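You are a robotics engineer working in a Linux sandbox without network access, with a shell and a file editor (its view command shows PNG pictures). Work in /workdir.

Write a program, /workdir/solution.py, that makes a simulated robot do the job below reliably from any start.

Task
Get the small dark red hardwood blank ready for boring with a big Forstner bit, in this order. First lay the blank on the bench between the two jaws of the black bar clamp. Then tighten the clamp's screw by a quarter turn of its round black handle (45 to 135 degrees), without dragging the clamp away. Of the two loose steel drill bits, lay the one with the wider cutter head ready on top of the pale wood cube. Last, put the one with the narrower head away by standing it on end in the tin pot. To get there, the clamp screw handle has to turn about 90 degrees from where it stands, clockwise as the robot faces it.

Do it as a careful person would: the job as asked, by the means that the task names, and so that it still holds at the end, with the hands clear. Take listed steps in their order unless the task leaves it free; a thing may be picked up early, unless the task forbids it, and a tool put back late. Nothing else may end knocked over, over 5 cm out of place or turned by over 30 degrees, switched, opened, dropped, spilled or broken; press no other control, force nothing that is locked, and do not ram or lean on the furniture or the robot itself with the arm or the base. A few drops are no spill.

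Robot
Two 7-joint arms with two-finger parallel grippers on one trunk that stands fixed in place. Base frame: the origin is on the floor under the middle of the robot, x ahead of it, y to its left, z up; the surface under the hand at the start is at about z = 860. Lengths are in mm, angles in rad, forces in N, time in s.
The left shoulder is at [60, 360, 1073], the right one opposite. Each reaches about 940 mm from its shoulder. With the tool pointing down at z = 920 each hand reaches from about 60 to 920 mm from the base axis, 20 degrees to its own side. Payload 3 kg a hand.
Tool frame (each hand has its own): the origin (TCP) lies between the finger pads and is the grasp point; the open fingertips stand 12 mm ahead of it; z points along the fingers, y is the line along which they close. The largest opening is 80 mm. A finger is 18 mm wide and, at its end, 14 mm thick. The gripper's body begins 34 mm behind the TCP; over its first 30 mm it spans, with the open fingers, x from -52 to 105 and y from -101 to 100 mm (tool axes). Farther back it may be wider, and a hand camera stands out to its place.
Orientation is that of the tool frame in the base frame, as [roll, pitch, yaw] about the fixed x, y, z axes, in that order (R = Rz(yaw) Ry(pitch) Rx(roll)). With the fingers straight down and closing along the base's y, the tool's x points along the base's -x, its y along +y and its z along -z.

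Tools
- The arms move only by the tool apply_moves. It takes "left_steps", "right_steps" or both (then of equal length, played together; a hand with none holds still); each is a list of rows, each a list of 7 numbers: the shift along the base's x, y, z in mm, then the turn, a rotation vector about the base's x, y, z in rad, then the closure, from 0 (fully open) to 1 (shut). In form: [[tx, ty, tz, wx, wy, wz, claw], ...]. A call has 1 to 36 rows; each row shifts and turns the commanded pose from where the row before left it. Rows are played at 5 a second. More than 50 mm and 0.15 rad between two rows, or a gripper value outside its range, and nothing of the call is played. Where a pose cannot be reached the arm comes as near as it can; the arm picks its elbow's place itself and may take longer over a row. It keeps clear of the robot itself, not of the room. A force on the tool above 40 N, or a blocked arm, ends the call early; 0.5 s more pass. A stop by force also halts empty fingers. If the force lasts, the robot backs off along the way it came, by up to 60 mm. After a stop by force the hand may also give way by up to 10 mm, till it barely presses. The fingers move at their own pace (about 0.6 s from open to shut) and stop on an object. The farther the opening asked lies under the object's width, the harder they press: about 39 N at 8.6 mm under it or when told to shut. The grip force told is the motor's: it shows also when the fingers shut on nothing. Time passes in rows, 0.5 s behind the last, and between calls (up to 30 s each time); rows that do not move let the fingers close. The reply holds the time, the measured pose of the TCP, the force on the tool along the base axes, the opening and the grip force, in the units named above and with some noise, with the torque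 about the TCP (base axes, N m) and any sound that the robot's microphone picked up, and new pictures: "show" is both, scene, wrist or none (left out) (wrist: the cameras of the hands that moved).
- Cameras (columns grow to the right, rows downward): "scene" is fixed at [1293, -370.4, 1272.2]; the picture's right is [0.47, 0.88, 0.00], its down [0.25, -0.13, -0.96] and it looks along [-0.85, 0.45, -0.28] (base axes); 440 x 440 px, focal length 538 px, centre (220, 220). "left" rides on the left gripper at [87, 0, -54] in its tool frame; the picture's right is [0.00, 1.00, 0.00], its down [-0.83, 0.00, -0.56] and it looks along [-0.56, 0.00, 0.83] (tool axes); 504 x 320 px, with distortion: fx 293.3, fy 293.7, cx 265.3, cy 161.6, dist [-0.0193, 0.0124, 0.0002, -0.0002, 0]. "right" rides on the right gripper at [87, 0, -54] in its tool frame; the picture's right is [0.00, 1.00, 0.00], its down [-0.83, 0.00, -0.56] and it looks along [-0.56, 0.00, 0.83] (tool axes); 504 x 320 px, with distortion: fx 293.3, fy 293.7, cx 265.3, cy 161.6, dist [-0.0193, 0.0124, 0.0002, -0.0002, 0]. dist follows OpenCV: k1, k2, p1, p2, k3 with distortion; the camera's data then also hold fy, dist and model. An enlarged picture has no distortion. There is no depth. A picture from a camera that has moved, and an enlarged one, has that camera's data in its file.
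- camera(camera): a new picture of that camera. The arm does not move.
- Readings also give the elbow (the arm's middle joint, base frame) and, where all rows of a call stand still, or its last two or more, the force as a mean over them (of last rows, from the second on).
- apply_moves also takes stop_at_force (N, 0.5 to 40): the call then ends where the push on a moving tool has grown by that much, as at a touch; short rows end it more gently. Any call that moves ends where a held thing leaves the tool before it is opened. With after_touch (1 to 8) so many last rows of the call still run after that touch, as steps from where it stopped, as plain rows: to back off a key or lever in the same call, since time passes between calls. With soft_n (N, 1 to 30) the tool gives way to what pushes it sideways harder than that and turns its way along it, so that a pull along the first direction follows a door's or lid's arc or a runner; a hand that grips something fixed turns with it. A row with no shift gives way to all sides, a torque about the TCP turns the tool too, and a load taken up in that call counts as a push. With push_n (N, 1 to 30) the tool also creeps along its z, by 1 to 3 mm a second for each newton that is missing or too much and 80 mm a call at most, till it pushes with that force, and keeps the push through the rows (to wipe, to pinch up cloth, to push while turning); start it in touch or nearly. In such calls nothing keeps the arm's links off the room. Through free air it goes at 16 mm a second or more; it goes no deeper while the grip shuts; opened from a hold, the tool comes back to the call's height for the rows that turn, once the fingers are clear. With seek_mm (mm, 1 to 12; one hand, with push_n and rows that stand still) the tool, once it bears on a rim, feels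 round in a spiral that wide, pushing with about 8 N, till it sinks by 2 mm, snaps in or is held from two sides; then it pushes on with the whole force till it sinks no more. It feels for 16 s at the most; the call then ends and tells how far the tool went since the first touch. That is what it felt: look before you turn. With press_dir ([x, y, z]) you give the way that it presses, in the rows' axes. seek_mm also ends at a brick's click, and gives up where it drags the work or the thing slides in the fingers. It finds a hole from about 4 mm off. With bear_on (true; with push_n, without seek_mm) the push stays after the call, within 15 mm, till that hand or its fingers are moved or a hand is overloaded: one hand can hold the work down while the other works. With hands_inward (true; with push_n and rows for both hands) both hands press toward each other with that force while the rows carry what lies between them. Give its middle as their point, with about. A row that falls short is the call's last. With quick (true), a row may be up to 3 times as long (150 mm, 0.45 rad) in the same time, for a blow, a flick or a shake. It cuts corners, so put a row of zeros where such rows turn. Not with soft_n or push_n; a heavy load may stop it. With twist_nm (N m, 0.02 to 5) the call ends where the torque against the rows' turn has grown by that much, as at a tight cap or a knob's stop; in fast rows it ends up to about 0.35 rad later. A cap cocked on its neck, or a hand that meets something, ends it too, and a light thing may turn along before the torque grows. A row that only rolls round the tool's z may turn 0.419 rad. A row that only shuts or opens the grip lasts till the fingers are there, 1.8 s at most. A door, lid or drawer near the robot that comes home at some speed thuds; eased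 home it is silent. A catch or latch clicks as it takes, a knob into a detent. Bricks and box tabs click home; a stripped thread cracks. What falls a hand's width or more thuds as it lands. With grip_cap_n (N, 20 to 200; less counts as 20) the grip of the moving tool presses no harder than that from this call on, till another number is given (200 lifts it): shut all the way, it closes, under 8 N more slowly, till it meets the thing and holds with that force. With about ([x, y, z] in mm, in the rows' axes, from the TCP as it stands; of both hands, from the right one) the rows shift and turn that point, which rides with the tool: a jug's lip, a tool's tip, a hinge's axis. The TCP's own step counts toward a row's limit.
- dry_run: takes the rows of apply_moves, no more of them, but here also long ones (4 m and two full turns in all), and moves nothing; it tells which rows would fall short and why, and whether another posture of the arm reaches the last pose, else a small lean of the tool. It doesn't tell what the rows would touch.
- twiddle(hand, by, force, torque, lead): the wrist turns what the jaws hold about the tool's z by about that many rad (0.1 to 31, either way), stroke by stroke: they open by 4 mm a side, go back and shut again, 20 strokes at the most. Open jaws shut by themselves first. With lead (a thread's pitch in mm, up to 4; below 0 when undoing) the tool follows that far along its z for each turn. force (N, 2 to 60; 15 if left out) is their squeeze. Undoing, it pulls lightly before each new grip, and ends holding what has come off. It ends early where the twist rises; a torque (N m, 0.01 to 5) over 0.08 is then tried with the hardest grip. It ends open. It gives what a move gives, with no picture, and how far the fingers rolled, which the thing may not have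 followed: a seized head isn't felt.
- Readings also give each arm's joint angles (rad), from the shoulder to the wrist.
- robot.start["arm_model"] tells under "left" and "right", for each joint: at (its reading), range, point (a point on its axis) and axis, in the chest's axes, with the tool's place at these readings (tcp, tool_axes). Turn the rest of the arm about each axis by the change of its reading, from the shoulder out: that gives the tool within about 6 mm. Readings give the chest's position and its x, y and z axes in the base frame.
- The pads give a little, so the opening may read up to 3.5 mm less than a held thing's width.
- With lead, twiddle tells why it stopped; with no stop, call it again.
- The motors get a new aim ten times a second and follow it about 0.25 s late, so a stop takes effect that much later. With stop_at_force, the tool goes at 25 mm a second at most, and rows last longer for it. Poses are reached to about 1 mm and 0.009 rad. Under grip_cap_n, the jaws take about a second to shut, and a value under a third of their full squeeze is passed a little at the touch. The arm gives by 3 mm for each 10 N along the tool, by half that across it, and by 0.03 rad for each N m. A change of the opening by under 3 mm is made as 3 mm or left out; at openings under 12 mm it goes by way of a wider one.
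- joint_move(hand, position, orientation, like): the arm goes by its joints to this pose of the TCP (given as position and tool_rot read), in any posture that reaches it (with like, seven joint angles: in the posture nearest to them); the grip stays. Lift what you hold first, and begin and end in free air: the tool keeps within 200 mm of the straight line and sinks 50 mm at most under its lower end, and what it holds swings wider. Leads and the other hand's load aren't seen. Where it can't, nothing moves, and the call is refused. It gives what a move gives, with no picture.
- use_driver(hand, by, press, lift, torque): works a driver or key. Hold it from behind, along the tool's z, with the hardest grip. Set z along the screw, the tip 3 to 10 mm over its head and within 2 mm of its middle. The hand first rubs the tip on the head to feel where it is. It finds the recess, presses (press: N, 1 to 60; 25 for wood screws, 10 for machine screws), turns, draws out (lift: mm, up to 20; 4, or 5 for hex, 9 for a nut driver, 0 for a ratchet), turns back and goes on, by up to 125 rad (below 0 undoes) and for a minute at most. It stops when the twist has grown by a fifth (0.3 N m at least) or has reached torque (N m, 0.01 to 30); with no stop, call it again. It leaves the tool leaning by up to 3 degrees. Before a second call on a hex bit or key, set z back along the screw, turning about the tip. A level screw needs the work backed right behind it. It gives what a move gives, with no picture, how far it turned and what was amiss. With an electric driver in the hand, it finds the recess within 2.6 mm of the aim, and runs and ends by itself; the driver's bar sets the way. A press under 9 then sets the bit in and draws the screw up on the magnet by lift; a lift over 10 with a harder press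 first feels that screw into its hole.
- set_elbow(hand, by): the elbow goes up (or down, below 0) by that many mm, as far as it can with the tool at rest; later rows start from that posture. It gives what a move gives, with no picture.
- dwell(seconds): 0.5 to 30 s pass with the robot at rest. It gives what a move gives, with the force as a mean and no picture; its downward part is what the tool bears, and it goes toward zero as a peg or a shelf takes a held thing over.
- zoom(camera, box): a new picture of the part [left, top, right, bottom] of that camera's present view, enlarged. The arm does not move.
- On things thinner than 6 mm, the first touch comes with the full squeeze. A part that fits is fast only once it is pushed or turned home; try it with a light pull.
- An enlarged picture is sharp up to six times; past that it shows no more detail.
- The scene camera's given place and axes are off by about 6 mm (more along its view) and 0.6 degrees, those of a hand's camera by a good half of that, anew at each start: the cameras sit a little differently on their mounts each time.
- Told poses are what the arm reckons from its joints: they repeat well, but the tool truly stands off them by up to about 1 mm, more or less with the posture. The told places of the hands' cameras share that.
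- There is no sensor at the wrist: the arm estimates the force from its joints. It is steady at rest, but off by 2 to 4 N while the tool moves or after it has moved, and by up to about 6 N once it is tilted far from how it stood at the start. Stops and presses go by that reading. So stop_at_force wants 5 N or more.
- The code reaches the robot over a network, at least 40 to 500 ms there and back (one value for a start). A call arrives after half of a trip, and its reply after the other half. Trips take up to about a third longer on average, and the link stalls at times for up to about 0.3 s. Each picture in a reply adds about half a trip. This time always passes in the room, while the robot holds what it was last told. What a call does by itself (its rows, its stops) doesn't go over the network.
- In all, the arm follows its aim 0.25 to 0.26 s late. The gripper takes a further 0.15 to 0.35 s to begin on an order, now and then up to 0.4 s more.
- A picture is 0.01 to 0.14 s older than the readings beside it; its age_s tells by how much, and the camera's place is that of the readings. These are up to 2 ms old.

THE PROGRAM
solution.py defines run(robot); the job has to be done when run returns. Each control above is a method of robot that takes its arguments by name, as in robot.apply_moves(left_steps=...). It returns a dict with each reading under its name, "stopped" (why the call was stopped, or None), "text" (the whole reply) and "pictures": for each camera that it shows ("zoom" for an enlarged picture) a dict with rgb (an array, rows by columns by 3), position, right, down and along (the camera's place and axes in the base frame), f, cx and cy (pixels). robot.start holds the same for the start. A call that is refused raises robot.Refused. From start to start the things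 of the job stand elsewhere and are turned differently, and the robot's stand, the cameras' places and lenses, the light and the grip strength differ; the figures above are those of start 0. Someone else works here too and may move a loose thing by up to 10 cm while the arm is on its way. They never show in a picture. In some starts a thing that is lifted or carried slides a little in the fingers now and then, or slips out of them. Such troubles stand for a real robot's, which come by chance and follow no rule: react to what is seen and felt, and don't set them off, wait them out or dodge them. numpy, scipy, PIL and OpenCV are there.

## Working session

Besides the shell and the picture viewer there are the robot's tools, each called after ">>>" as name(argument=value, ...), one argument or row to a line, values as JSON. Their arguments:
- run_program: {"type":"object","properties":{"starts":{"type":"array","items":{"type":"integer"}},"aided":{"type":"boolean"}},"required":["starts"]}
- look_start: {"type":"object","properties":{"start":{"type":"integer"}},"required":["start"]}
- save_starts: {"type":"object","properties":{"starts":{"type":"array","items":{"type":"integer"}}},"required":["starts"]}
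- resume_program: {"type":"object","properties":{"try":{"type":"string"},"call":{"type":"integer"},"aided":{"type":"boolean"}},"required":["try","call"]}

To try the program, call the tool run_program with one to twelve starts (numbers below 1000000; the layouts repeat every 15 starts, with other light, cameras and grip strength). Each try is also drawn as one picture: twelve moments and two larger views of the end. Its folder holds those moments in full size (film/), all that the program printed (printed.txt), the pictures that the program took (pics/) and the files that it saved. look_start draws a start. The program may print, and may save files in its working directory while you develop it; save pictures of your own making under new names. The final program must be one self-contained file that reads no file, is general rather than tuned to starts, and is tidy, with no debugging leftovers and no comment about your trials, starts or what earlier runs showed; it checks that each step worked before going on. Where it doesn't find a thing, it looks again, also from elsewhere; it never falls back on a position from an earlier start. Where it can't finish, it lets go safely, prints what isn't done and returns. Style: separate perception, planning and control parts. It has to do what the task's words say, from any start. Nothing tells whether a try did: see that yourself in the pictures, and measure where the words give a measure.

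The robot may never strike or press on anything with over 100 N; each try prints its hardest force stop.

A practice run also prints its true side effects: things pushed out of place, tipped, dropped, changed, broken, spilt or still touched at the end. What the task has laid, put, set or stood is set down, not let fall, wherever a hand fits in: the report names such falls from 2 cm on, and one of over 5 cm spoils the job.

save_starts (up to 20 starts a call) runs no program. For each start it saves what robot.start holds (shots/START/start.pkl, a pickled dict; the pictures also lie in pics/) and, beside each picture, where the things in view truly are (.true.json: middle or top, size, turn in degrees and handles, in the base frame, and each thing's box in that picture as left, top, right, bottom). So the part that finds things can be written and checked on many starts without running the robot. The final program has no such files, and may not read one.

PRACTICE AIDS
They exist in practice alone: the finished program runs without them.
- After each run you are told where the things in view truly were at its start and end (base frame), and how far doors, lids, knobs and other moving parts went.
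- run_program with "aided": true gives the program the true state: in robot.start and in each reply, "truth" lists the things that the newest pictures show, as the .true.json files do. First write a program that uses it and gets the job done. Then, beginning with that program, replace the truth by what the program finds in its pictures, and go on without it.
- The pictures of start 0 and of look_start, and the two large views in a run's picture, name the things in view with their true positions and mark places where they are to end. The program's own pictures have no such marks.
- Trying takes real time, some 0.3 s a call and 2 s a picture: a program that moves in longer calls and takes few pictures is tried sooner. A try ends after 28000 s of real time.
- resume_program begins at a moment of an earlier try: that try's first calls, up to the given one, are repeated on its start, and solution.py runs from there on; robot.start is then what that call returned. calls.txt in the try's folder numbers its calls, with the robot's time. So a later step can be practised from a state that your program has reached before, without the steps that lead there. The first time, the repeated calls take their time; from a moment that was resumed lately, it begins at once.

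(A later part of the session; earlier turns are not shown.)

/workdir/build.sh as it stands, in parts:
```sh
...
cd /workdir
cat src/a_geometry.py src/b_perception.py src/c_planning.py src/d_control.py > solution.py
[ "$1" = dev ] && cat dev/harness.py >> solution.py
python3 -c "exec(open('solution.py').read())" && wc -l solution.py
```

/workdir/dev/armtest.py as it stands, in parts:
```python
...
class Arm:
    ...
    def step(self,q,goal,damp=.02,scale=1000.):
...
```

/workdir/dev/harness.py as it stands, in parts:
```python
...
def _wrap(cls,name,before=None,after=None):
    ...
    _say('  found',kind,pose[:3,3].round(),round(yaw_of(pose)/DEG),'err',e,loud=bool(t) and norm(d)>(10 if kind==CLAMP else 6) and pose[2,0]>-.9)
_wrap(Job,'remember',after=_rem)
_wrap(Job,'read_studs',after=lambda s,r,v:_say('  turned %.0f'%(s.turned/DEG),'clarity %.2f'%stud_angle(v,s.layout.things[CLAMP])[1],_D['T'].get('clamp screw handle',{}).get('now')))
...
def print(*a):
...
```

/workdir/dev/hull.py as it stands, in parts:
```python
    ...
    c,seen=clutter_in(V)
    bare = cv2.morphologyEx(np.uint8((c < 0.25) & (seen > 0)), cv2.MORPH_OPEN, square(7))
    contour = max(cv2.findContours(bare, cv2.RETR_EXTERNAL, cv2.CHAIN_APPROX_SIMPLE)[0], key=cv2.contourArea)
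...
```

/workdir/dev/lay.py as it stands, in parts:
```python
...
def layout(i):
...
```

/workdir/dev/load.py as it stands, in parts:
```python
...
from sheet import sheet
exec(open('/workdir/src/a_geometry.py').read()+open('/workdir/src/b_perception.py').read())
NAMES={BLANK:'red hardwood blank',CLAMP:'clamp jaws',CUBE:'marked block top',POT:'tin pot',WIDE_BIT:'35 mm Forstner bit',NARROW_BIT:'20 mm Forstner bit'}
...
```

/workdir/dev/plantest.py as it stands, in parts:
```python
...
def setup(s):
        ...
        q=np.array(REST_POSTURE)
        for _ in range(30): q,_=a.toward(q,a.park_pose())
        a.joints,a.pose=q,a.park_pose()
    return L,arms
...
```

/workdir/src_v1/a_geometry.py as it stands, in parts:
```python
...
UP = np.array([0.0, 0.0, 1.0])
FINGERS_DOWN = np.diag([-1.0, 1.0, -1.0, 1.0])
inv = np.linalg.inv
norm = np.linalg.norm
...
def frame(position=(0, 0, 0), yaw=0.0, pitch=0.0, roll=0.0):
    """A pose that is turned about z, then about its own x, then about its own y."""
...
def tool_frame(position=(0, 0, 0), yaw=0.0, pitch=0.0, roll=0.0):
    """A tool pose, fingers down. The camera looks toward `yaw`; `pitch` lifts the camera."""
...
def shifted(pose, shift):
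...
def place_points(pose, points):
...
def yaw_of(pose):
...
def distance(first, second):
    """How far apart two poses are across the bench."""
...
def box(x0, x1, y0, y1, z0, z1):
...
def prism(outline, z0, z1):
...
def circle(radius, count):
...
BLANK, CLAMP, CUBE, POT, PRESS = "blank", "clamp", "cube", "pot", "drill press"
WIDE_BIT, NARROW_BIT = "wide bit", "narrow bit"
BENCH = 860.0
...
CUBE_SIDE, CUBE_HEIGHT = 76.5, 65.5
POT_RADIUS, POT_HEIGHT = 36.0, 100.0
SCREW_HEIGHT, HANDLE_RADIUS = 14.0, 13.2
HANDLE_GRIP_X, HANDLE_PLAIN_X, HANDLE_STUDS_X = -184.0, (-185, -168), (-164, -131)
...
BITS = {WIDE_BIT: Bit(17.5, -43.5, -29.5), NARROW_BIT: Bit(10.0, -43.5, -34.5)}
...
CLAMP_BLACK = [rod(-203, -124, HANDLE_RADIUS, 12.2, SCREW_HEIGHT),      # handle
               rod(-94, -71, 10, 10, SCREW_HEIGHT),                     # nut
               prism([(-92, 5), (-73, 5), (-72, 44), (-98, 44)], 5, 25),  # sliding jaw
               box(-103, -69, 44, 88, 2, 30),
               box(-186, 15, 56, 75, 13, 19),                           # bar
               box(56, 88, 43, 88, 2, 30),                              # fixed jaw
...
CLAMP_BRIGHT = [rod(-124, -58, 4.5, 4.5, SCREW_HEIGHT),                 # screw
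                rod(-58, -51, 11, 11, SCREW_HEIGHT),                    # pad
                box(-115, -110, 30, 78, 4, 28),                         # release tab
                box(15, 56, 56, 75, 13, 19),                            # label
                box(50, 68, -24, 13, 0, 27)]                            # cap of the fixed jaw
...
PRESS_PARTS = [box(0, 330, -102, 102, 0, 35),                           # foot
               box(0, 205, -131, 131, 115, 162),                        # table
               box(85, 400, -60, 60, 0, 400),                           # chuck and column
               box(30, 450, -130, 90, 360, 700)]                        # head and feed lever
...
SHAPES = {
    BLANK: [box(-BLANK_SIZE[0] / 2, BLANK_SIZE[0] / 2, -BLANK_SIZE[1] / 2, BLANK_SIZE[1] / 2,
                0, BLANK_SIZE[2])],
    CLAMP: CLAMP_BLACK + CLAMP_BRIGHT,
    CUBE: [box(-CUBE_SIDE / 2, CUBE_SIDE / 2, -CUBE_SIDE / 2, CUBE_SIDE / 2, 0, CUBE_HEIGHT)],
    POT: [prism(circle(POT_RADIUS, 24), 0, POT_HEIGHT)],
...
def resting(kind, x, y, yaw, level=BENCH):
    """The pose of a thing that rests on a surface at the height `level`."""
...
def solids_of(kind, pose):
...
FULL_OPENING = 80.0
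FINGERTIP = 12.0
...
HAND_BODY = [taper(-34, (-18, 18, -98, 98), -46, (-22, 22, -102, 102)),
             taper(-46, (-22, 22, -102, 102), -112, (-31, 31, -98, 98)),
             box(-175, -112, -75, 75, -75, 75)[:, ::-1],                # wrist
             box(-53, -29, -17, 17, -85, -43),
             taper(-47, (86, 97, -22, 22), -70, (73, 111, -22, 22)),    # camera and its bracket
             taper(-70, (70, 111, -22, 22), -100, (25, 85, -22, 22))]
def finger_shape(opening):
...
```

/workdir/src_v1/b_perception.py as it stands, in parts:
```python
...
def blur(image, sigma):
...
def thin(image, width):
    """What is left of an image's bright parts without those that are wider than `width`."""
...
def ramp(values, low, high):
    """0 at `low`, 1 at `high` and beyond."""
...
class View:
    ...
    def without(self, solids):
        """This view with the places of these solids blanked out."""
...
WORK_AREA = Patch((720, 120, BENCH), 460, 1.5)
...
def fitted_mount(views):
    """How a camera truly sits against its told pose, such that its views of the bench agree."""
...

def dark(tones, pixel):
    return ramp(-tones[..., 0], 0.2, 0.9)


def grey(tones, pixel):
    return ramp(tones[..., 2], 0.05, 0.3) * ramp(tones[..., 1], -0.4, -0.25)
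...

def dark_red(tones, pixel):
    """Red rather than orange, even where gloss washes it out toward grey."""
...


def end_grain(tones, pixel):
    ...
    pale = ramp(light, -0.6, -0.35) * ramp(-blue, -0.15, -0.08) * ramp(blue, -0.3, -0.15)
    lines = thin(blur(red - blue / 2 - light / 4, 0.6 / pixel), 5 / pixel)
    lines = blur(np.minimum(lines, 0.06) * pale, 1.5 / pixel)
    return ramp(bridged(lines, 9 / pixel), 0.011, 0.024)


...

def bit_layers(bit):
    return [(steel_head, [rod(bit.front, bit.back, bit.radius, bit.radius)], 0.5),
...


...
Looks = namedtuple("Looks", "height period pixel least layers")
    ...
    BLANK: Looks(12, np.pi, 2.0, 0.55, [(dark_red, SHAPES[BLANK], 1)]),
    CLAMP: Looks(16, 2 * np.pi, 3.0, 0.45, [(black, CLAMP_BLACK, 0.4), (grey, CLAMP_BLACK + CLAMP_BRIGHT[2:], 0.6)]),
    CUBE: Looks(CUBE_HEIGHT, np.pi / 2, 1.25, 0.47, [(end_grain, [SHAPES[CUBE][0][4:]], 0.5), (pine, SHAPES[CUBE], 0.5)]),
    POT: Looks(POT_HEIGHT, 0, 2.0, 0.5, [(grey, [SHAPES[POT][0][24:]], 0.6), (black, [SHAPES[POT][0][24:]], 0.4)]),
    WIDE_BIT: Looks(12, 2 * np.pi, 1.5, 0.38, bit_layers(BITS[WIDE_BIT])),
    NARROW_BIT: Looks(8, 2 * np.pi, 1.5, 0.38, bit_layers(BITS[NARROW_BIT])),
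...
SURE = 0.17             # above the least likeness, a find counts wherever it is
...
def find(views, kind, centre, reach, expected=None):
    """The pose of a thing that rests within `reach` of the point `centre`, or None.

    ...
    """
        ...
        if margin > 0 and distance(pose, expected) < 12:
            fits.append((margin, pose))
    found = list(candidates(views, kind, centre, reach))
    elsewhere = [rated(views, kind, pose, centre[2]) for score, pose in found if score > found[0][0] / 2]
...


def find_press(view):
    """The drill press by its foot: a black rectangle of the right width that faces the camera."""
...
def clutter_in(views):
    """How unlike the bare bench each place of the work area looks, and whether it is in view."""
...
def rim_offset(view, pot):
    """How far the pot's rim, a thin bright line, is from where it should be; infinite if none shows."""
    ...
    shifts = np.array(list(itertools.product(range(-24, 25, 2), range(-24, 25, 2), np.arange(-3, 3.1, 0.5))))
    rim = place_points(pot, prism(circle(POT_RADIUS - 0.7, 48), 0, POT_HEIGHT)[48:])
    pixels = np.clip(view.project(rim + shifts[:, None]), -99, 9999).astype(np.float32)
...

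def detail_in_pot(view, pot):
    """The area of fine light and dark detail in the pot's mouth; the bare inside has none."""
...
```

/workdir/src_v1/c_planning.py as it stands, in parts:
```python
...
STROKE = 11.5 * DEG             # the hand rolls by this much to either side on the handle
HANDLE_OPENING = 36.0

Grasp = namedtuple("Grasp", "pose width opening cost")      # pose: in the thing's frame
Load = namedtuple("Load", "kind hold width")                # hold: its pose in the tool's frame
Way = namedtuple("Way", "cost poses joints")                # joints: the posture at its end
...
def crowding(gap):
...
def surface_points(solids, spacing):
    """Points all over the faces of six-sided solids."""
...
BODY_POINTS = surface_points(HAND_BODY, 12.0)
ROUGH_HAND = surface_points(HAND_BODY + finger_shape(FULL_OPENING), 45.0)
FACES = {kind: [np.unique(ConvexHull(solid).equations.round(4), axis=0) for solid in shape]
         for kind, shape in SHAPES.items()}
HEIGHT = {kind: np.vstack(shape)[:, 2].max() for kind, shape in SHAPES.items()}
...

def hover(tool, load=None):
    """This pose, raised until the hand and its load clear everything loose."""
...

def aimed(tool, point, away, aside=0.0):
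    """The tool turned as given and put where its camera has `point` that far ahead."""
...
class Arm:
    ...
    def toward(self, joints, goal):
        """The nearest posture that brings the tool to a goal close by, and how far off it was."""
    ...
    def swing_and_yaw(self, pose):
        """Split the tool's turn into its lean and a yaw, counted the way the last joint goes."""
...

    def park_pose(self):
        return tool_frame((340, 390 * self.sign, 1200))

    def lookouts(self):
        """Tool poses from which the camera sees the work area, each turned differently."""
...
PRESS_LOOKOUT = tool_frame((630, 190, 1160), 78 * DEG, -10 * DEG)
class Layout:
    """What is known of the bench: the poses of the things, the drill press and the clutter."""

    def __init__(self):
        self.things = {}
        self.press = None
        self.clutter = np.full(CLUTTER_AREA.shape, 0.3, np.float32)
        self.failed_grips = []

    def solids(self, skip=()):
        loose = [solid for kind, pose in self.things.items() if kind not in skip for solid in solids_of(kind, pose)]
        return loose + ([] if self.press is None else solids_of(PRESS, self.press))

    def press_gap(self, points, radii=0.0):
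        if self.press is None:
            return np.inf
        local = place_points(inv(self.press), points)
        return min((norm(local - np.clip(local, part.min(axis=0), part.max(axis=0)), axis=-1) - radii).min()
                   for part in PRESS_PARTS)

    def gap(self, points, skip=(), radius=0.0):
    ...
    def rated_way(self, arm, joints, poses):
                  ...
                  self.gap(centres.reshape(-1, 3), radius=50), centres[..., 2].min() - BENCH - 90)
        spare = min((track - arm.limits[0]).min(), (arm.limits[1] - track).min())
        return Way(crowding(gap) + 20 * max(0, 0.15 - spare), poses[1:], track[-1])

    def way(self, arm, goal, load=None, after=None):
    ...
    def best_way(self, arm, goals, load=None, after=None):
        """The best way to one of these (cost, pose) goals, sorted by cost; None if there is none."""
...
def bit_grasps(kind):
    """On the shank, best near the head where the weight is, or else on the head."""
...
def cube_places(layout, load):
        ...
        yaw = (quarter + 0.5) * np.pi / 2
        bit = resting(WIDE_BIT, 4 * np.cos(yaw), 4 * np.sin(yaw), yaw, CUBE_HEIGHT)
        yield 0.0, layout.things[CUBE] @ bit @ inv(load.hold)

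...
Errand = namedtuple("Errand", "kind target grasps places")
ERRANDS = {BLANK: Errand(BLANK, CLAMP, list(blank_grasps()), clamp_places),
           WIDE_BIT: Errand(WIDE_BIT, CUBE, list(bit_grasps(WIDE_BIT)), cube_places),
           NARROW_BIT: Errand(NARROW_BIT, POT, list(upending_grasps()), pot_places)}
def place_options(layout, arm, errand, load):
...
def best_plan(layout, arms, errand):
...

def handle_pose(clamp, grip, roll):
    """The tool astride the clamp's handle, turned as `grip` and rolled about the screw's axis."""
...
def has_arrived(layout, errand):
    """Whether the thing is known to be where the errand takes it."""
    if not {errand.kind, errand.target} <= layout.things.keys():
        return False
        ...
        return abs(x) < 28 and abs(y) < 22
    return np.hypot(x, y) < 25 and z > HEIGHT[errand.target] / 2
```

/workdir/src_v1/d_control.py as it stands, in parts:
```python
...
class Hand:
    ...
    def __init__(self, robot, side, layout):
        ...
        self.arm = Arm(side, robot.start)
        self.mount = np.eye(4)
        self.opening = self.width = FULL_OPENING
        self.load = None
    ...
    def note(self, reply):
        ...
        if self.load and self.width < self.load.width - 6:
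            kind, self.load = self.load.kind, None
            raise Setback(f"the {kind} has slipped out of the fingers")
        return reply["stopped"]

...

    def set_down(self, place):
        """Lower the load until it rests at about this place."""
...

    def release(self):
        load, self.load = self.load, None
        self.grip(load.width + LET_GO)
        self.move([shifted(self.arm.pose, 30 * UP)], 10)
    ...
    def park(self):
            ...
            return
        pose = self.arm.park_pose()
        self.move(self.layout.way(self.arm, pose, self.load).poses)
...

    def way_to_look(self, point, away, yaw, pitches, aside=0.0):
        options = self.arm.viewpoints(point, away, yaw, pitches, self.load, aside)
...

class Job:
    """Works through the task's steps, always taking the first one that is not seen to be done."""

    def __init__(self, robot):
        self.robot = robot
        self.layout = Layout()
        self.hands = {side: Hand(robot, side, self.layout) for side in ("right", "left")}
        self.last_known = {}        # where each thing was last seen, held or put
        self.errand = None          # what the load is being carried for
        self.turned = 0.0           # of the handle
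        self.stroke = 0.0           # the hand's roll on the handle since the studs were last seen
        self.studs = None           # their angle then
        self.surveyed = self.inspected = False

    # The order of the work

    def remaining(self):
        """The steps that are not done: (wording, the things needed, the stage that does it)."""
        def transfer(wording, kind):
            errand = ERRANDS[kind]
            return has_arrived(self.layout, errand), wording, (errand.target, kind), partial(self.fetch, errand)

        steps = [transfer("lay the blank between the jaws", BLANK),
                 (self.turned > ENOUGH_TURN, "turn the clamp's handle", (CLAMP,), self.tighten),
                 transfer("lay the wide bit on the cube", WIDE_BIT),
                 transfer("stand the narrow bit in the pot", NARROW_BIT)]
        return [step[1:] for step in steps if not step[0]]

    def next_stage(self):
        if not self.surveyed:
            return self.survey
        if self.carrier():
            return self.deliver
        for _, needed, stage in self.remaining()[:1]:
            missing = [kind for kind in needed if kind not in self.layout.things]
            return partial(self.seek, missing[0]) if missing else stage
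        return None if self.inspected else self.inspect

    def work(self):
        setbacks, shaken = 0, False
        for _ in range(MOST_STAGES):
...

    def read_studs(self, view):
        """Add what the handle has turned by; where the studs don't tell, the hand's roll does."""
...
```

View /tmp/a.png

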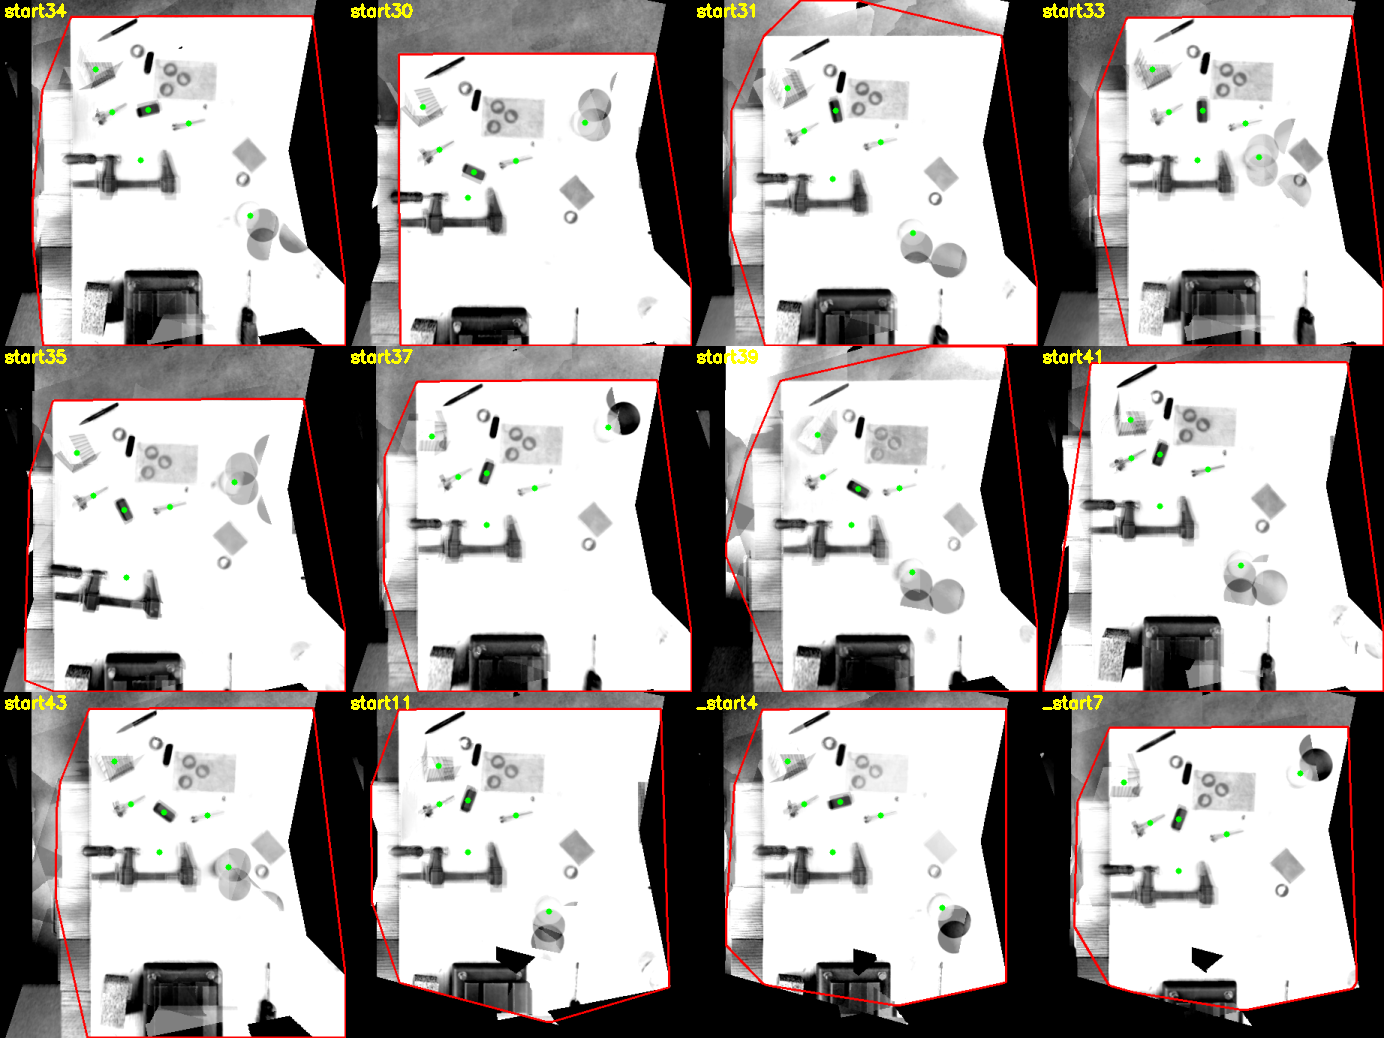

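```bash
cd /workdir && sed -i 's/(c < 0.25)/(c < 0.03)/; s/MORPH_OPEN, square(7)/MORPH_OPEN, square(13)/' dev/hull.py && python3 dev/hull.py; grep -n -A14 "STAGE inspect" runs/013_start39/trace.txt | tail -8; grep -n -A14 "STAGE seek wide" runs/013_start39/trace.txt | head -24
```

```text
96:221 STAGE seek wide bit
97-223 shot 17 right [ 632. -111. 1074.] [-0.   0.6  0.5  1.2  0.1  1.8  0.7]
98-223     rated cube 0.10 [ 593. -104.] 0.8s
99-223     rated cube 0.10 [ 593. -104.] 0.6s
100-223     rated cube 0.19 [482. -24.] 0.5s
101-223     rated cube -0.01 [482.   7.] 0.5s
102-223   found cube [482. -24. 860.] 1 err [-111.6   80.3]
103-223     rated wide bit 0.36 [ 595. -100.] 0.3s
104-223   found wide bit [ 595. -100.  938.] -17 err [0.6 0.3]
105-223 STAGE fetch wide bit
106-232     best_plan right cost 4.2 [-12.   0.   6.] [ 0.16  0.   -0.99] w10 o30 0.8s
107-236 shot 18 right [ 580.  -95. 1033.] [ 0.1  0.2  0.4  2.  -0.1  1.   0.8]
108-236     rated wide bit 0.23 [ 616. -107.] 0.7s
109-236   found wide bit [ 616. -107.  873.] -19 err [21.7 -7.4]
110-236     best_plan right cost 4.9 [-13.   0.   8.] [ 0.16  0.   -0.99] w10 o30 0.9s
--
118:253 STAGE seek wide bit
119-255 shot 20 right [ 576.  -94. 1010.] [-0.   0.1  0.6  2.3 -0.9  0.6 -1.6]
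120-255     rated wide bit -1.00 [ 600. -100.] 0.7s
121-255     rated wide bit 0.26 [575. -92.] 0.3s
122-255     rated wide bit -1.00 [ 600. -100.] 0.3s
123-255     rated wide bit 0.07 [ 659. -113.] 0.3s
124-255   found wide bit [575. -92. 873.] -16 err [-18.6   7.8]
125-255 STAGE fetch wide bit
```

View /tmp/a.png

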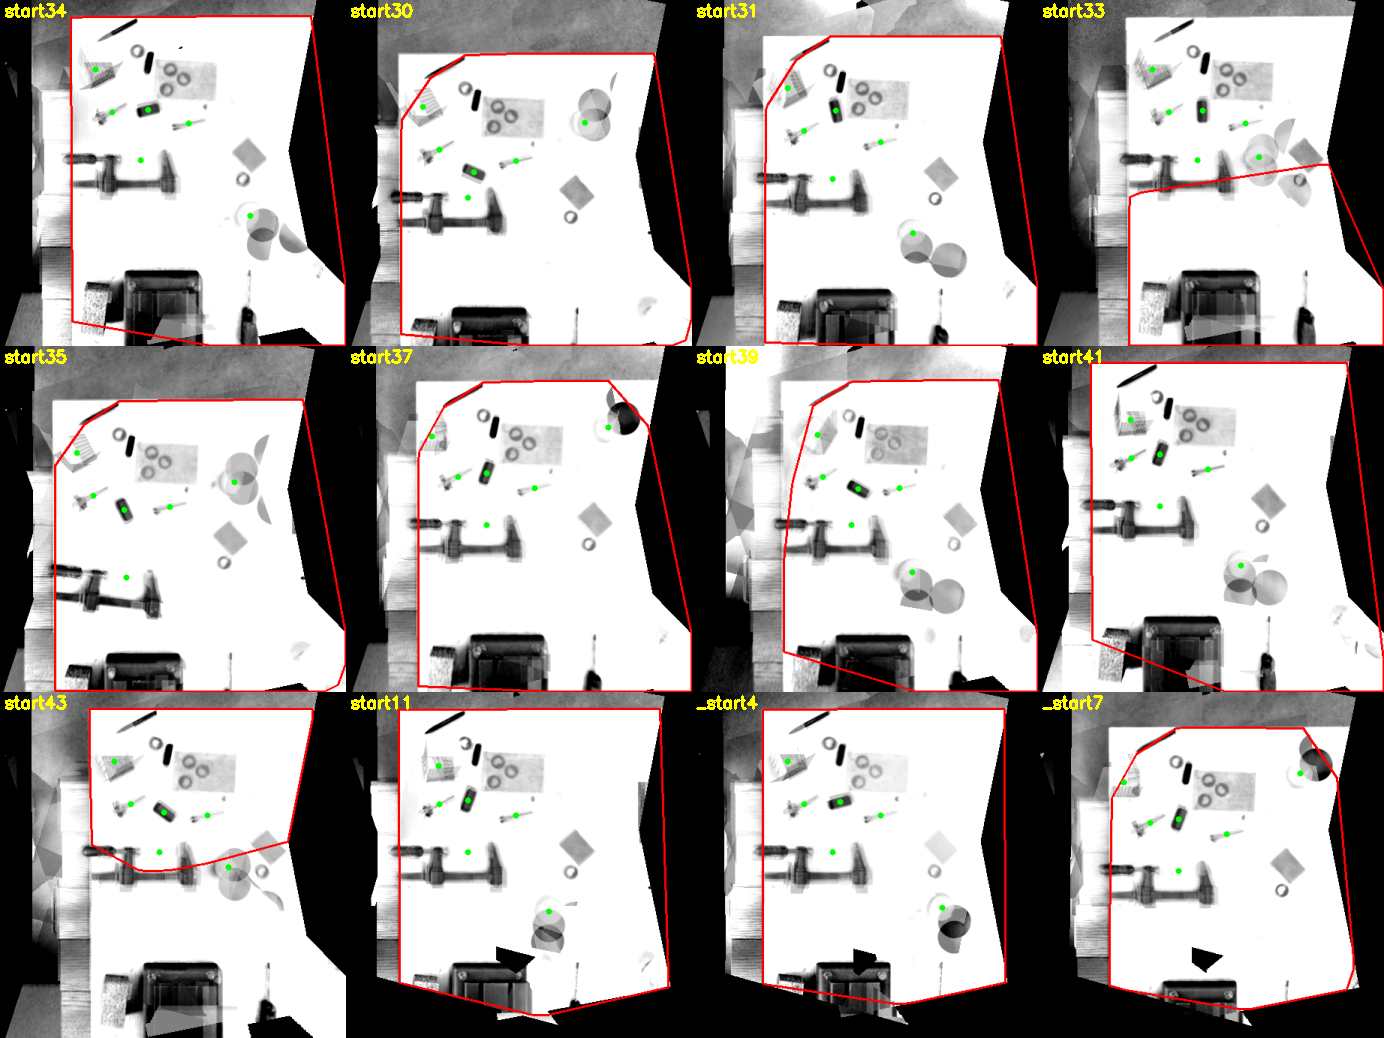

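```bash
cd /workdir && python3 - <<'E'
import re
def sub(path,pairs):
    s=open(path).read()
    for a,b in pairs:
        assert s.count(a)==1,(path,a,s.count(a))
        s=s.replace(a,b)
    open(path,'w').write(s)

sub('src/b_perception.py',[
('''def dark(tones, pixel):
    return ramp(-tones[..., 0], 0.2, 0.9)


''',''),
('''def dark_red(tones, pixel):''','''def tin(tones, pixel):
    """The inside of the pot: grey, or too dark to show a colour."""
    return np.maximum(ramp(tones[..., 2], 0.03, 0.15), ramp(-tones[..., 0], 0.6, 1.0))


def dark_red(tones, pixel):'''),
('''    lines = thin(blur(red - blue / 2 - light / 4, 0.6 / pixel), 5 / pixel)
    lines = blur(np.minimum(lines, 0.06) * pale, 1.5 / pixel)
''','''    redder, darker = (thin(blur(image, 0.6 / pixel), 5 / pixel)
                      for image in (red - blue / 2 - light / 4, 0.7 * (red / 3 - light)))
    lines = blur(np.minimum(redder, darker).clip(max=0.1) * pale, 1.5 / pixel)
'''),
('''    CLAMP: Looks(16, 2 * np.pi, 3.0, 0.45, [(black, CLAMP_BLACK, 0.4), (grey, CLAMP_BLACK + CLAMP_BRIGHT[2:], 0.6)]),
    CUBE: Looks(CUBE_HEIGHT, np.pi / 2, 1.25, 0.47, [(end_grain, [SHAPES[CUBE][0][4:]], 0.5), (pine, SHAPES[CUBE], 0.5)]),
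    POT: Looks(POT_HEIGHT, 0, 2.0, 0.5, [(grey, [SHAPES[POT][0][24:]], 0.6), (black, [SHAPES[POT][0][24:]], 0.4)]),
''','''    CLAMP: Looks(16, 2 * np.pi, 3.0, 0.45, [(black, CLAMP_BLACK, 0.4), (grey, CLAMP_BLACK + CLAMP_BRIGHT[2:], 0.6)]),
    CUBE: Looks(CUBE_HEIGHT, np.pi / 2, 1.25, 0.47, [(end_grain, top_of(CUBE), 0.5), (pine, SHAPES[CUBE], 0.5)]),
    POT: Looks(POT_HEIGHT, 0, 2.0, 0.55, [(tin, top_of(POT), 0.6), (black, top_of(POT), 0.4)]),
'''),
('''def bit_layers(bit):''','''def top_of(kind):
    return [solid[solid[:, 2] > 0] for solid in SHAPES[kind]]


def bit_layers(bit):'''),
('''            fits.append((margin, pose))
''','''            fits.append((margin + SURE, pose))
'''),
('''    rim = place_points(pot, prism(circle(POT_RADIUS - 0.7, 48), 0, POT_HEIGHT)[48:])''',
 '''    rim = place_points(pot, circle(POT_RADIUS - 0.7, 48) @ np.eye(2, 3) + UP * POT_HEIGHT)'''),
])

sub('src/c_planning.py',[
('''def hover(tool, load=None):''','''def box_gap(pose, boxes, points, radii=0.0):
    """How far balls around the points stay from boxes that are given in the frame `pose`."""
    local = place_points(inv(pose), points)
    return min((norm(local - np.clip(local, part.min(axis=0), part.max(axis=0)), axis=-1) - radii).min()
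               for part in boxes)


def park_pose(sign):
    return tool_frame((340, 390 * sign, 1200))


def hover(tool, load=None):'''),
('''    def park_pose(self):
        return tool_frame((340, 390 * self.sign, 1200))

''',''),
('''ROUGH_HAND = surface_points(HAND_BODY + finger_shape(FULL_OPENING), 45.0)
''','''ROUGH_HAND = surface_points(HAND_BODY + finger_shape(FULL_OPENING), 45.0)
PARKED_HAND = [box(-75, 111, -102, 102, -300, FINGERTIP)]
'''),
('''    """What is known of the bench: the poses of the things, the drill press and the clutter."""

    def __init__(self):
        self.things = {}
''','''    """What is known of the bench: the poses of the things, the drill press and the clutter."""

    def __init__(self):
        self.things = {}            # where each thing that is not held was last seen or put
        self.unsure = set()         # those that have to be seen again before they are relied on
'''),
('''    def solids(self, skip=()):
        loose = [solid for kind, pose in self.things.items() if kind not in skip for solid in solids_of(kind, pose)]
        return loose + ([] if self.press is None else solids_of(PRESS, self.press))

    def press_gap(self, points, radii=0.0):
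        if self.press is None:
            return np.inf
        local = place_points(inv(self.press), points)
        return min((norm(local - np.clip(local, part.min(axis=0), part.max(axis=0)), axis=-1) - radii).min()
                   for part in PRESS_PARTS)
''','''    def know(self, kind, pose):
        self.things[kind] = pose
        self.unsure.discard(kind)

    def guess(self, kind, pose):
        self.things[kind] = pose
        self.unsure.add(kind)

    def known(self):
        return self.things.keys() - self.unsure

    def solids(self, skip=()):
        """The solids of all that is known, but for the kinds to skip."""
        loose = [solid for kind in self.known() - set(skip) for solid in solids_of(kind, self.things[kind])]
        return loose + ([] if self.press is None else solids_of(PRESS, self.press))

    def press_gap(self, points, radii=0.0):
        return np.inf if self.press is None else box_gap(self.press, PRESS_PARTS, points, radii)
'''),
('''        spare = min((track - arm.limits[0]).min(), (arm.limits[1] - track).min())
        return Way(crowding(gap) + 20 * max(0, 0.15 - spare), poses[1:], track[-1])
''','''        to_other_hand = partial(box_gap, park_pose(-arm.sign), PARKED_HAND)
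        beside = min(to_other_hand(centres, arm.ball_radii), to_other_hand(hand))
        spare = min((track - arm.limits[0]).min(), (arm.limits[1] - track).min())
        return Way(crowding(gap) + max(0, 30 - beside) / 5 + 20 * max(0, 0.15 - spare), poses[1:], track[-1])
'''),
('''        bit = resting(WIDE_BIT, 4 * np.cos(yaw), 4 * np.sin(yaw), yaw, CUBE_HEIGHT)
        yield 0.0, layout.things[CUBE] @ bit @ inv(load.hold)''',
'''        bit = resting(WIDE_BIT, np.cos(yaw), np.sin(yaw), yaw, CUBE_HEIGHT)
        yield 0.0, layout.things[CUBE] @ bit @ inv(load.hold)'''),
('''    if not {errand.kind, errand.target} <= layout.things.keys():''','''    if not {errand.kind, errand.target} <= layout.known():'''),
('''    return np.hypot(x, y) < 25 and z > HEIGHT[errand.target] / 2''','''    return max(abs(x), abs(y)) < 30 and z > HEIGHT[errand.target] / 2'''),
])
E
grep -n "last_known\|forget\|remember\|park_pose\|layout.things" src/d_control.py | wc -l
```

```text
36
```

```bash
cd /workdir && python3 - <<'E'
def sub(path,pairs):
    s=open(path).read()
    for a,b in pairs:
        assert s.count(a)==1,(path,a,s.count(a))
        s=s.replace(a,b)
    open(path,'w').write(s)
s=open('src/d_control.py').read()
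head=s[:s.index('class Job:')]
job='''class Job:
    """Works through the task's steps, always taking the first one that is not seen to be done."""

    def __init__(self, robot):
        self.robot = robot
        self.layout = Layout()
        self.hands = {side: Hand(robot, side, self.layout) for side in ("right", "left")}
        self.errand = None          # what the load is being carried for
        self.missed = {}            # where a thing was expected when a close look didn't show it
        self.turned = 0.0           # of the handle
        self.stroke = 0.0           # the hand's roll on the handle since the studs were last seen
        self.studs = None           # their angle then
        self.setbacks = 0
        self.surveyed = self.inspected = False

    # The order of the work

    def remaining(self):
        """The steps that are not done: (wording, the things needed, the stage that does it)."""
        def transfer(wording, kind):
            errand = ERRANDS[kind]
            return has_arrived(self.layout, errand), wording, (errand.target, kind), partial(self.fetch, errand)

        steps = [transfer("lay the blank between the jaws", BLANK),
                 (self.turned > ENOUGH_TURN, "turn the clamp's handle", (CLAMP,), self.tighten),
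                 transfer("lay the wide bit on the cube", WIDE_BIT),
                 transfer("stand the narrow bit in the pot", NARROW_BIT)]
        return [step[1:] for step in steps if not step[0]]

    def next_stage(self):
        if not self.surveyed:
            return self.survey
        if self.carrier():
            return self.deliver
        for _, needed, stage in self.remaining()[:1]:
            missing = [kind for kind in needed if kind not in self.layout.known()]
            return partial(self.seek, missing[0]) if missing else stage
        return None if self.inspected else self.inspect

    def work(self):
        shaken = False
        for _ in range(MOST_STAGES):
            try:
                stage = self.recover if shaken else self.next_stage()
                shaken = False
                if stage is None:
                    return
                stage()
            except (Setback, self.robot.Refused) as setback:
                print(f"Setback: {setback}.")
                self.setbacks, shaken = self.setbacks + 1, True
                if self.setbacks > MOST_SETBACKS:
                    return

    def recover(self):
        """Let things settle and get the hands clear; when setbacks go on, look at everything anew."""
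        self.robot.dwell(seconds=2)
        for hand in self.hands.values():
            if not hand.parked:
                hand.withdraw()
        if self.setbacks % 3 == 0:
            self.surveyed = False

    def inspect(self):
        """Have the earlier steps looked at again, now that the last one is done."""
        self.inspected = True
        self.layout.unsure |= {CLAMP, BLANK, WIDE_BIT}

    def finish(self):
        """Put down what is still held, and take the hands out of the way."""
        for hand in self.hands.values():
            for _ in range(3):
                try:
                    if not hand.parked:
                        hand.withdraw()
                    if hand.load:
                        self.put(hand, Errand(hand.load.kind, None, [], free_places))
                    hand.park()
                    break
                except (Setback, self.robot.Refused) as setback:
                    print(f"Setback: {setback}.")

    # The hands

    def carrier(self):
        return next((hand for hand in self.hands.values() if hand.load), None)

    def use(self, hand=None):
        """Park the other hand, or both."""
        for other in sorted(self.hands.values(), key=lambda other: other.side):
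            if other is not hand:
                other.park()

    def arms(self):
        return [hand.arm for hand in self.hands.values()]

    # Keeping track of the things

    def recognise(self, views, kind, reach, level=BENCH):
        """Look for a thing in the views, within `reach` of its last known place."""
        expected = self.layout.things.get(kind)
        centre = np.array([*(WORK_AREA.centre if expected is None else expected[:3, 3])[:2], level])
        others = self.layout.solids(skip=(kind, CUBE) if level > BENCH else (kind,))
        pose = find([view.without(others) for view in views], kind, centre, reach, expected)
        if pose is None:
            self.layout.unsure.add(kind)
        else:
            self.layout.know(kind, pose)
        return pose is not None

    def recognise_on_cube(self, views, reach):
        """Whether the views show the wide bit on the cube."""
        if not self.recognise(views, WIDE_BIT, reach, BENCH + CUBE_HEIGHT):
            return False
        if not has_arrived(self.layout, ERRANDS[WIDE_BIT]):
            self.recognise(views, CUBE, reach)
        return has_arrived(self.layout, ERRANDS[WIDE_BIT])

    def recognise_in_pot(self, views, reach):
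        """Whether the views show the narrow bit in the pot."""
        if not self.recognise(views, POT, reach) or detail_in_pot(views[-1], self.layout.things[POT]) < 30:
            return False
        self.layout.know(NARROW_BIT, self.layout.things[POT] @ frame((0, 0, POT_HEIGHT / 2 + 1), pitch=np.pi / 2))
        return True

    def recognise_anywhere(self, views, kind, reach):
        """Look for a thing on the bench; for a bit that was last near its target, first on or in that."""
        things = self.layout.things
        if kind in BITS and ERRANDS[kind].target in things and distance(things[kind], things[ERRANDS[kind].target]) < 90:
            if (self.recognise_on_cube if kind == WIDE_BIT else self.recognise_in_pot)(views, reach):
                return True
        return self.recognise(views, kind, reach)

    def confirm(self, view, kind):
        """Bring a thing's pose up to date from a view that should show it.

        If it was missed at this place before and other views have found it there since, they count.
        """
        expected = self.layout.things[kind]
        if self.recognise([view], kind, 130):
            return
        if kind not in self.missed or distance(self.missed[kind], expected) > 8:
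            self.missed[kind] = expected
            raise Setback(f"the {kind} is not where it was")
        self.layout.know(kind, expected)

    def chart_clutter(self, views):
        known = self.layout.solids()
        clutter, seen = clutter_in([view.without(known) for view in views])
        self.layout.clutter = np.where(seen > 0, clutter, self.layout.clutter).astype(np.float32)

    def sweep(self, hand):
        """This hand's views of the whole bench. They also show where the drill press stands."""
        self.use(hand)
        views = []
        for lookout in ([PRESS_LOOKOUT] if hand.side == "left" else []) + hand.arm.lookouts():
            way = self.layout.way(hand.arm, lookout, hand.load)
            if np.isfinite(way.cost):
                hand.move(way.poses)
                views.append(hand.look())
                if lookout is PRESS_LOOKOUT and self.layout.press is None:
                    self.layout.press = find_press(views[-1])
        hand.calibrate(views)
        return views

    def survey(self):
        """Look over the whole bench with both cameras, and find all the things that lie on it."""
        views = [view for hand in self.hands.values() for view in self.sweep(hand)]
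        self.surveyed = True
        elsewhere = [kind for kind in BITS if has_arrived(self.layout, ERRANDS[kind])]
        elsewhere += [hand.load.kind for hand in self.hands.values() if hand.load]
        for kind in (CLAMP, CUBE, POT, BLANK, WIDE_BIT, NARROW_BIT):
            if kind not in elsewhere:
                self.recognise(views, kind, 400)
        self.chart_clutter(views)

    def overlook(self, point, away, swivel):
        """A view from straight above a point, by the hand that has the easier way there."""
        ways = []
        for hand in self.hands.values():
            yaw = hand.arm.swing_and_yaw(hand.arm.pose)[1] + swivel
            way = hand.way_to_look(point, away, yaw, (34, 24, 44), BESIDE_LOAD if hand.load else 0)
            if way:
                ways.append((way.cost + 3 * hand.parked, hand, way))
        if not ways:
            raise Setback("neither hand can get a view")
        _, hand, way = min(ways, key=by_cost)
        self.use(hand)
        if not hand.load:
            hand.opening = FULL_OPENING
        hand.move(way.poses)
        return hand.look()

    def seek(self, kind):
        """Look for a thing at its last known place, then around it from other sides, then everywhere."""
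        views = []
        if kind in self.layout.things:
            point = self.layout.things[kind][:3, 3] + (UP * HEIGHT[kind] if kind in (CUBE, POT) else 0)
            for away, swivel, reach in ((330 if kind == CLAMP else 230, 0, 130), (380, 1.5, 220), (380, 1.5, 220)):
                views.append(self.overlook(point, away, swivel))
                if self.recognise_anywhere(views, kind, reach):
                    return
        self.survey()
        if kind not in self.layout.known():
            raise Setback(f"the {kind} is nowhere to be seen")

    # Carrying

    def fetch(self, errand):
        """Pick a thing up in a way that lets the hand put it where it belongs."""
        kind = errand.kind
        self.use()
        plan = best_plan(self.layout, self.arms(), errand)
        if plan is None and kind == NARROW_BIT:
            errand = Errand(kind, None, list(bit_grasps(kind)), partial(handy_places, self.arms()))
            plan = best_plan(self.layout, self.arms(), errand)
        if plan is None:
            self.surveyed = False
            raise Setback(f"there is no room to take the {kind} to its place")
        hand = self.hands[plan.arm.side]
        grasp = self.close_in(hand, errand, plan.grasp)
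        self.errand = errand
        hand.pick_up(kind, grasp)

    def close_in(self, hand, errand, grasp):
        """Look at the thing from just above until it is where it was expected; tell the best grasp."""
        kind = errand.kind
        for _ in range(3):
            before = self.layout.things[kind]
            tool = before @ grasp.pose
            view = hand.look_at(before[:3, 3], 180, yaw_of(tool @ FINGERS_DOWN), (pitch_of(tool), 20))
            self.confirm(view, kind)
            self.chart_clutter([view])
            plan = best_plan(self.layout, [hand.arm], errand)
            if plan is None:
                raise Setback(f"there is no room to take the {kind} as it lies now")
            grasp = plan.grasp
            if distance(self.layout.things[kind], before) < 15:
                break
        return grasp

    def way_to_place(self, hand, errand):
        way = self.layout.best_way(hand.arm, place_options(self.layout, hand.arm, errand, hand.load), hand.load)
        if way is None:
            raise Setback(f"there is no clear way to the place of the {errand.kind}")
        return way

    def deliver(self):
        """Look at the target once more, and put the load there."""
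        hand, errand = self.carrier(), self.errand
        target = errand.target
        if target and target not in self.layout.known():
            self.seek(target)
            return
        self.use(hand)
        if target:
            before = self.layout.things[target]
            self.confirm(hand.look_at(*sight_of(target, before, self.way_to_place(hand, errand).poses[-1])), target)
            if distance(self.layout.things[target], before) > 15:
                return
        self.put(hand, errand)

    def put(self, hand, errand):
        way = self.way_to_place(hand, errand)
        place = way.poses[-1]
        hand.move(way.poses[:-1])
        try:
            if errand.target == POT:
                hand.lower_into(self.layout.things[POT], place)
            else:
                hand.set_down(place)
        except Setback:
            self.layout.unsure.add(errand.target)
            raise
        hand.release(place)

    # The handle

    def tighten(self):
        """Turn the handle stroke by stroke, and read from its studs how far it has come."""
        self.use()
        grips = handle_grips(self.layout, self.arms())
        if not grips:
            self.surveyed = False
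            raise Setback("there is no room to grip the handle")
        _, arm, grip = grips[0]
        hand, clamp = self.hands[arm.side], None
        hand.opening = HANDLE_OPENING
        for _ in range(MOST_STROKES):
            seen = self.layout.things[CLAMP] if clamp is None else clamp
            view = hand.look_at(place_points(seen, (np.mean(HANDLE_STUDS_X), 0, SCREW_HEIGHT)), 215,
                                yaw_of(seen @ grip @ FINGERS_DOWN), (0, 15))
            self.confirm(view, CLAMP)
            if distance(self.layout.things[CLAMP], seen) > 15:
                self.layout.unsure.add(BLANK)
                return
            self.read_studs(view)
            if self.turned > ENOUGH_TURN:
                return
            middles = [handle_pose(pose, grip, 0) for pose in (seen, self.layout.things[CLAMP])]
            if clamp is None or distance(*middles) > 4:
                clamp = self.layout.things[CLAMP]
            half = min(STROKE, (QUARTER_TURN - self.turned) / 2)
            hand.seize(handle_pose(clamp, grip, -half), 2 * HANDLE_RADIUS, HANDLE_OPENING)
            self.stroke += 2 * half
            hand.move([handle_pose(clamp, grip, roll) for roll in np.linspace(-half, half, 6)[1:]])
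            hand.grip(HANDLE_OPENING)
        raise Setback("the handle does not follow the fingers")

'''
tail=s[s.index('    def read_studs'):]
open('src/d_control.py','w').write(head+job+tail)
sub('src/d_control.py',[
('''        self.mount = np.eye(4)
''','''        self.mount = np.eye(4)      # the camera's true pose against its told one
        self.calibrated = False
'''),
('''            kind, self.load = self.load.kind, None
''','''            kind, self.load = self.load.kind, None
            self.layout.guess(kind, resting(kind, *self.arm.pose[:2, 3], 0))
'''),
('''    def set_down(self, place):''','''    def pick_up(self, kind, grasp):
        tool = self.layout.things[kind] @ grasp.pose
        self.layout.unsure.add(kind)
        try:
            self.seize(tool, grasp.width, grasp.opening)
        except Setback:
            self.layout.failed_grips.append(tool)
            raise
        del self.layout.things[kind]
        self.load = Load(kind, inv(grasp.pose), grasp.width)
        self.move([hover(self.arm.pose, self.load)], 25)

    def set_down(self, place):'''),
('''    def release(self):
        load, self.load = self.load, None
''','''    def lower_into(self, pot, place):
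        """Dip the bit's end in, see that the pot is around it, and go down as far as the hand can."""
        touched = self.feel_down(shifted(place, 65 * UP), SETTING_FORCE)
        if touched is not None or rim_offset(self.look(), pot) > 10:
            raise Setback("the bit's end is not in the pot's mouth")
        touched = self.feel_down(place, SETTING_FORCE)
        if touched is not None and touched > 8:
            raise Setback("the bit met something on its way into the pot")

    def release(self, place):
        load, self.load = self.load, None
        self.layout.guess(load.kind, place @ load.hold)
'''),
('pose = self.arm.park_pose()','pose = park_pose(self.arm.sign)'),
('''    def way_to_look(self''','''    def calibrate(self, views):
        """Fit the camera's mount to its first views of the bench, and correct these by it."""
        if not self.calibrated and len(views) > 1:
            self.mount, self.calibrated = fitted_mount(views), True
            for view in views:
                view.camera = view.told @ self.mount

    def way_to_look(self'''),
])
sub('src/c_planning.py',[
('''def handle_pose(clamp''','''def sight_of(target, pose, place):
    """The point, distance, yaw, pitches and offset for a look at a target on the way to `place`."""
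    top = pose[:3, 3] + UP * HEIGHT[target]
    if target == POT:
        return top, 220, np.arctan2(place[1, 2], place[0, 2]), (10, -5, -15, -25), BESIDE_LOAD
    point, away = (top, 200) if target == CUBE else (pose[:3, 3], 230)
    return point, away, yaw_of(place @ FINGERS_DOWN), (pitch_of(place), 15)


def handle_pose(clamp'''),
('''HANDLE_OPENING = 36.0
''','''HANDLE_OPENING = 36.0
BESIDE_LOAD = 65.0              # the camera looks this far past a load that would hide the view
'''),
('''def aimed(tool''','''def pitch_of(tool):
    """A tool pose's pitch in degrees."""
    return np.degrees(np.arcsin(tool[2, 0]))


def aimed(tool'''),
])
sub('dev/harness.py',[("_wrap(Job,'remember',after=_rem)","_wrap(Layout,'know',after=_rem)")])
sub('dev/plantest.py',[("for _ in range(30): q,_=a.toward(q,a.park_pose())\n        a.joints,a.pose=q,a.park_pose()","for _ in range(30): q,_=a.toward(q,park_pose(a.sign))\n        a.joints,a.pose=q,park_pose(a.sign)")])
E
./build.sh dev && awk 'length>120{print FILENAME": "FNR}' src/*; (python3 dev/plantest.py 0 > /tmp/p0 & python3 dev/plantest.py 1 > /tmp/p1; wait; cat /tmp/p0 /tmp/p1)
```

```text
1680 solution.py
src/d_control.py: 295
[array([-0.02, -0.89, -0.05,  2.49, -0.04,  1.54, -0.06]), array([-0.02, -0.89, -0.05,  2.49, -0.04,  1.54, -0.06])]
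0 nopress 0.0 0.0 0.0 0.0 0.0 0.0 0.0 | l c-0.3 [ 0  0 17] [0. 0.] w22 0.6s | [('l', -0.4)] | r c6.8 [-42   0   7] [ 0.6 -0. ] w35 0.9s | r c2.5 [-44   0   6] [ 0.6 -0. ] w20 0.2s
2 0.0 0.0 0.0 0.0 0.0 0.0 0.0 | l c1.6 [-12   0  19] [-0.2  0. ] w22 0.6s | [('l', -0.4)] | l c5.6 [-40   0   8] [ 0.4 -0. ] w35 0.9s | l c1.7 [-44   0   6] [ 0.6 -0. ] w20 0.5s
4 0.0 0.0 0.0 0.0 0.0 0.0 0.0 | r c-0.1 [ 0  0 17] [0. 0.] w22 0.5s | [('l', -0.3)] | r c6.8 [-42   0   7] [ 0.6 -0. ] w35 1.3s | l c1.8 [-44   0   6] [ 0.6 -0. ] w20 0.5s
6 nopress 0.0 0.0 0.0 0.0 0.0 0.0 0.0 | r c1.7 [-12   0  19] [0.2 0. ] w22 0.5s | [('l', -0.4)] | r c6.8 [-42   0   7] [ 0.6 -0. ] w35 1.1s | l c1.7 [-44   0   6] [ 0.6 -0. ] w20 0.6s
8 0.0 0.0 0.0 0.0 0.0 0.0 0.0 | l c-0.2 [ 0  0 17] [0. 0.] w22 0.5s | [('l', -0.4)] | r c4.6 [-37   0   6] [0.2 0. ] w35 1.0s | l c-0.2 [-44   0   6] [ 0.6 -0. ] w20 0.3s
10 nopress 0.0 0.0 0.0 0.0 0.0 0.0 0.0 | r c-0.1 [ 0  0 17] [0. 0.] w22 0.4s | [('l', -0.4)] | r c6.8 [-42   0   7] [ 0.6 -0. ] w35 0.9s | l c1.7 [-44   0   6] [ 0.6 -0. ] w20 0.7s
12 0.0 0.0 0.0 0.0 0.0 0.0 0.0 | l c-0.2 [ 0  0 17] [0. 0.] w22 0.7s | [('l', -0.4)] | r c6.8 [-42   0   7] [ 0.6 -0. ] w35 0.9s | l c-0.2 [-44   0   6] [ 0.6 -0. ] w20 0.5s
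14 nopress 0.0 0.0 0.0 0.0 0.0 0.0 0.0 | l c-0.2 [ 0  0 17] [0. 0.] w22 0.7s | [('l', -0.3)] | r c5.6 [-40   0   8] [ 0.4 -0. ] w35 1.1s | l c1.8 [-44   0   6] [ 0.6 -0. ] w20 0.2s
1 0.0 0.0 0.0 0.0 0.0 0.0 0.0 | l c-0.2 [ 0  0 17] [0. 0.] w22 0.6s | [('l', -0.4)] | r c6.9 [-42   0   7] [ 0.6 -0. ] w35 1.5s | l c1.8 [-44   0   6] [ 0.6 -0. ] w20 0.8s
3 0.0 0.0 0.0 0.0 0.0 0.0 0.0 | r c1.0 [ 0  0 19] [0.2 0. ] w22 0.4s | [('l', -0.3)] | r c6.9 [-42   0   7] [ 0.6 -0. ] w35 1.1s | l c1.8 [-44   0   6] [ 0.6 -0. ] w20 0.4s
5 0.0 0.0 0.0 0.0 0.0 0.0 0.0 | l c-0.3 [ 0  0 17] [0. 0.] w22 0.8s | [('l', -0.4)] | r c6.8 [-42   0   7] [ 0.6 -0. ] w35 0.8s | l c-0.2 [-44   0   6] [ 0.6 -0. ] w20 0.4s
7 nopress 0.0 0.0 0.0 0.0 0.0 0.0 0.0 | r c4.7 [12  0 17] [0. 0.] w22 1.2s | [('l', -0.4)] | r c8.4 [-13   2   8] [ 0.2 -0.2] w10 1.1s | r c4.3 [-44   0   6] [ 0.6 -0. ] w20 0.5s
9 nopress 0.0 0.0 0.0 0.0 0.0 0.0 0.0 | l c-0.1 [ 0  0 17] [0. 0.] w22 0.9s | [('l', -0.3)] | r c5.1 [-37   0   6] [0.2 0. ] w35 1.0s | l c1.8 [-44   0   6] [ 0.6 -0. ] w20 0.4s
11 0.0 0.0 0.0 0.0 0.0 0.0 0.0 | l c4.8 [ 0  0 19] [0.2 0. ] w22 1.3s | [('l', -0.4)] | r c5.5 [-40   0   8] [ 0.4 -0. ] w35 1.3s | l c1.7 [-44   0   6] [ 0.6 -0. ] w20 0.5s
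13 0.0 0.0 0.0 0.0 0.0 0.0 0.0 | l c-0.1 [ 0  0 17] [0. 0.] w22 0.5s | [('l', -0.3)] | r c6.9 [-42   0   7] [ 0.6 -0. ] w35 0.8s | l c1.8 [-44   0   6] [ 0.6 -0. ] w20 0.3s
```

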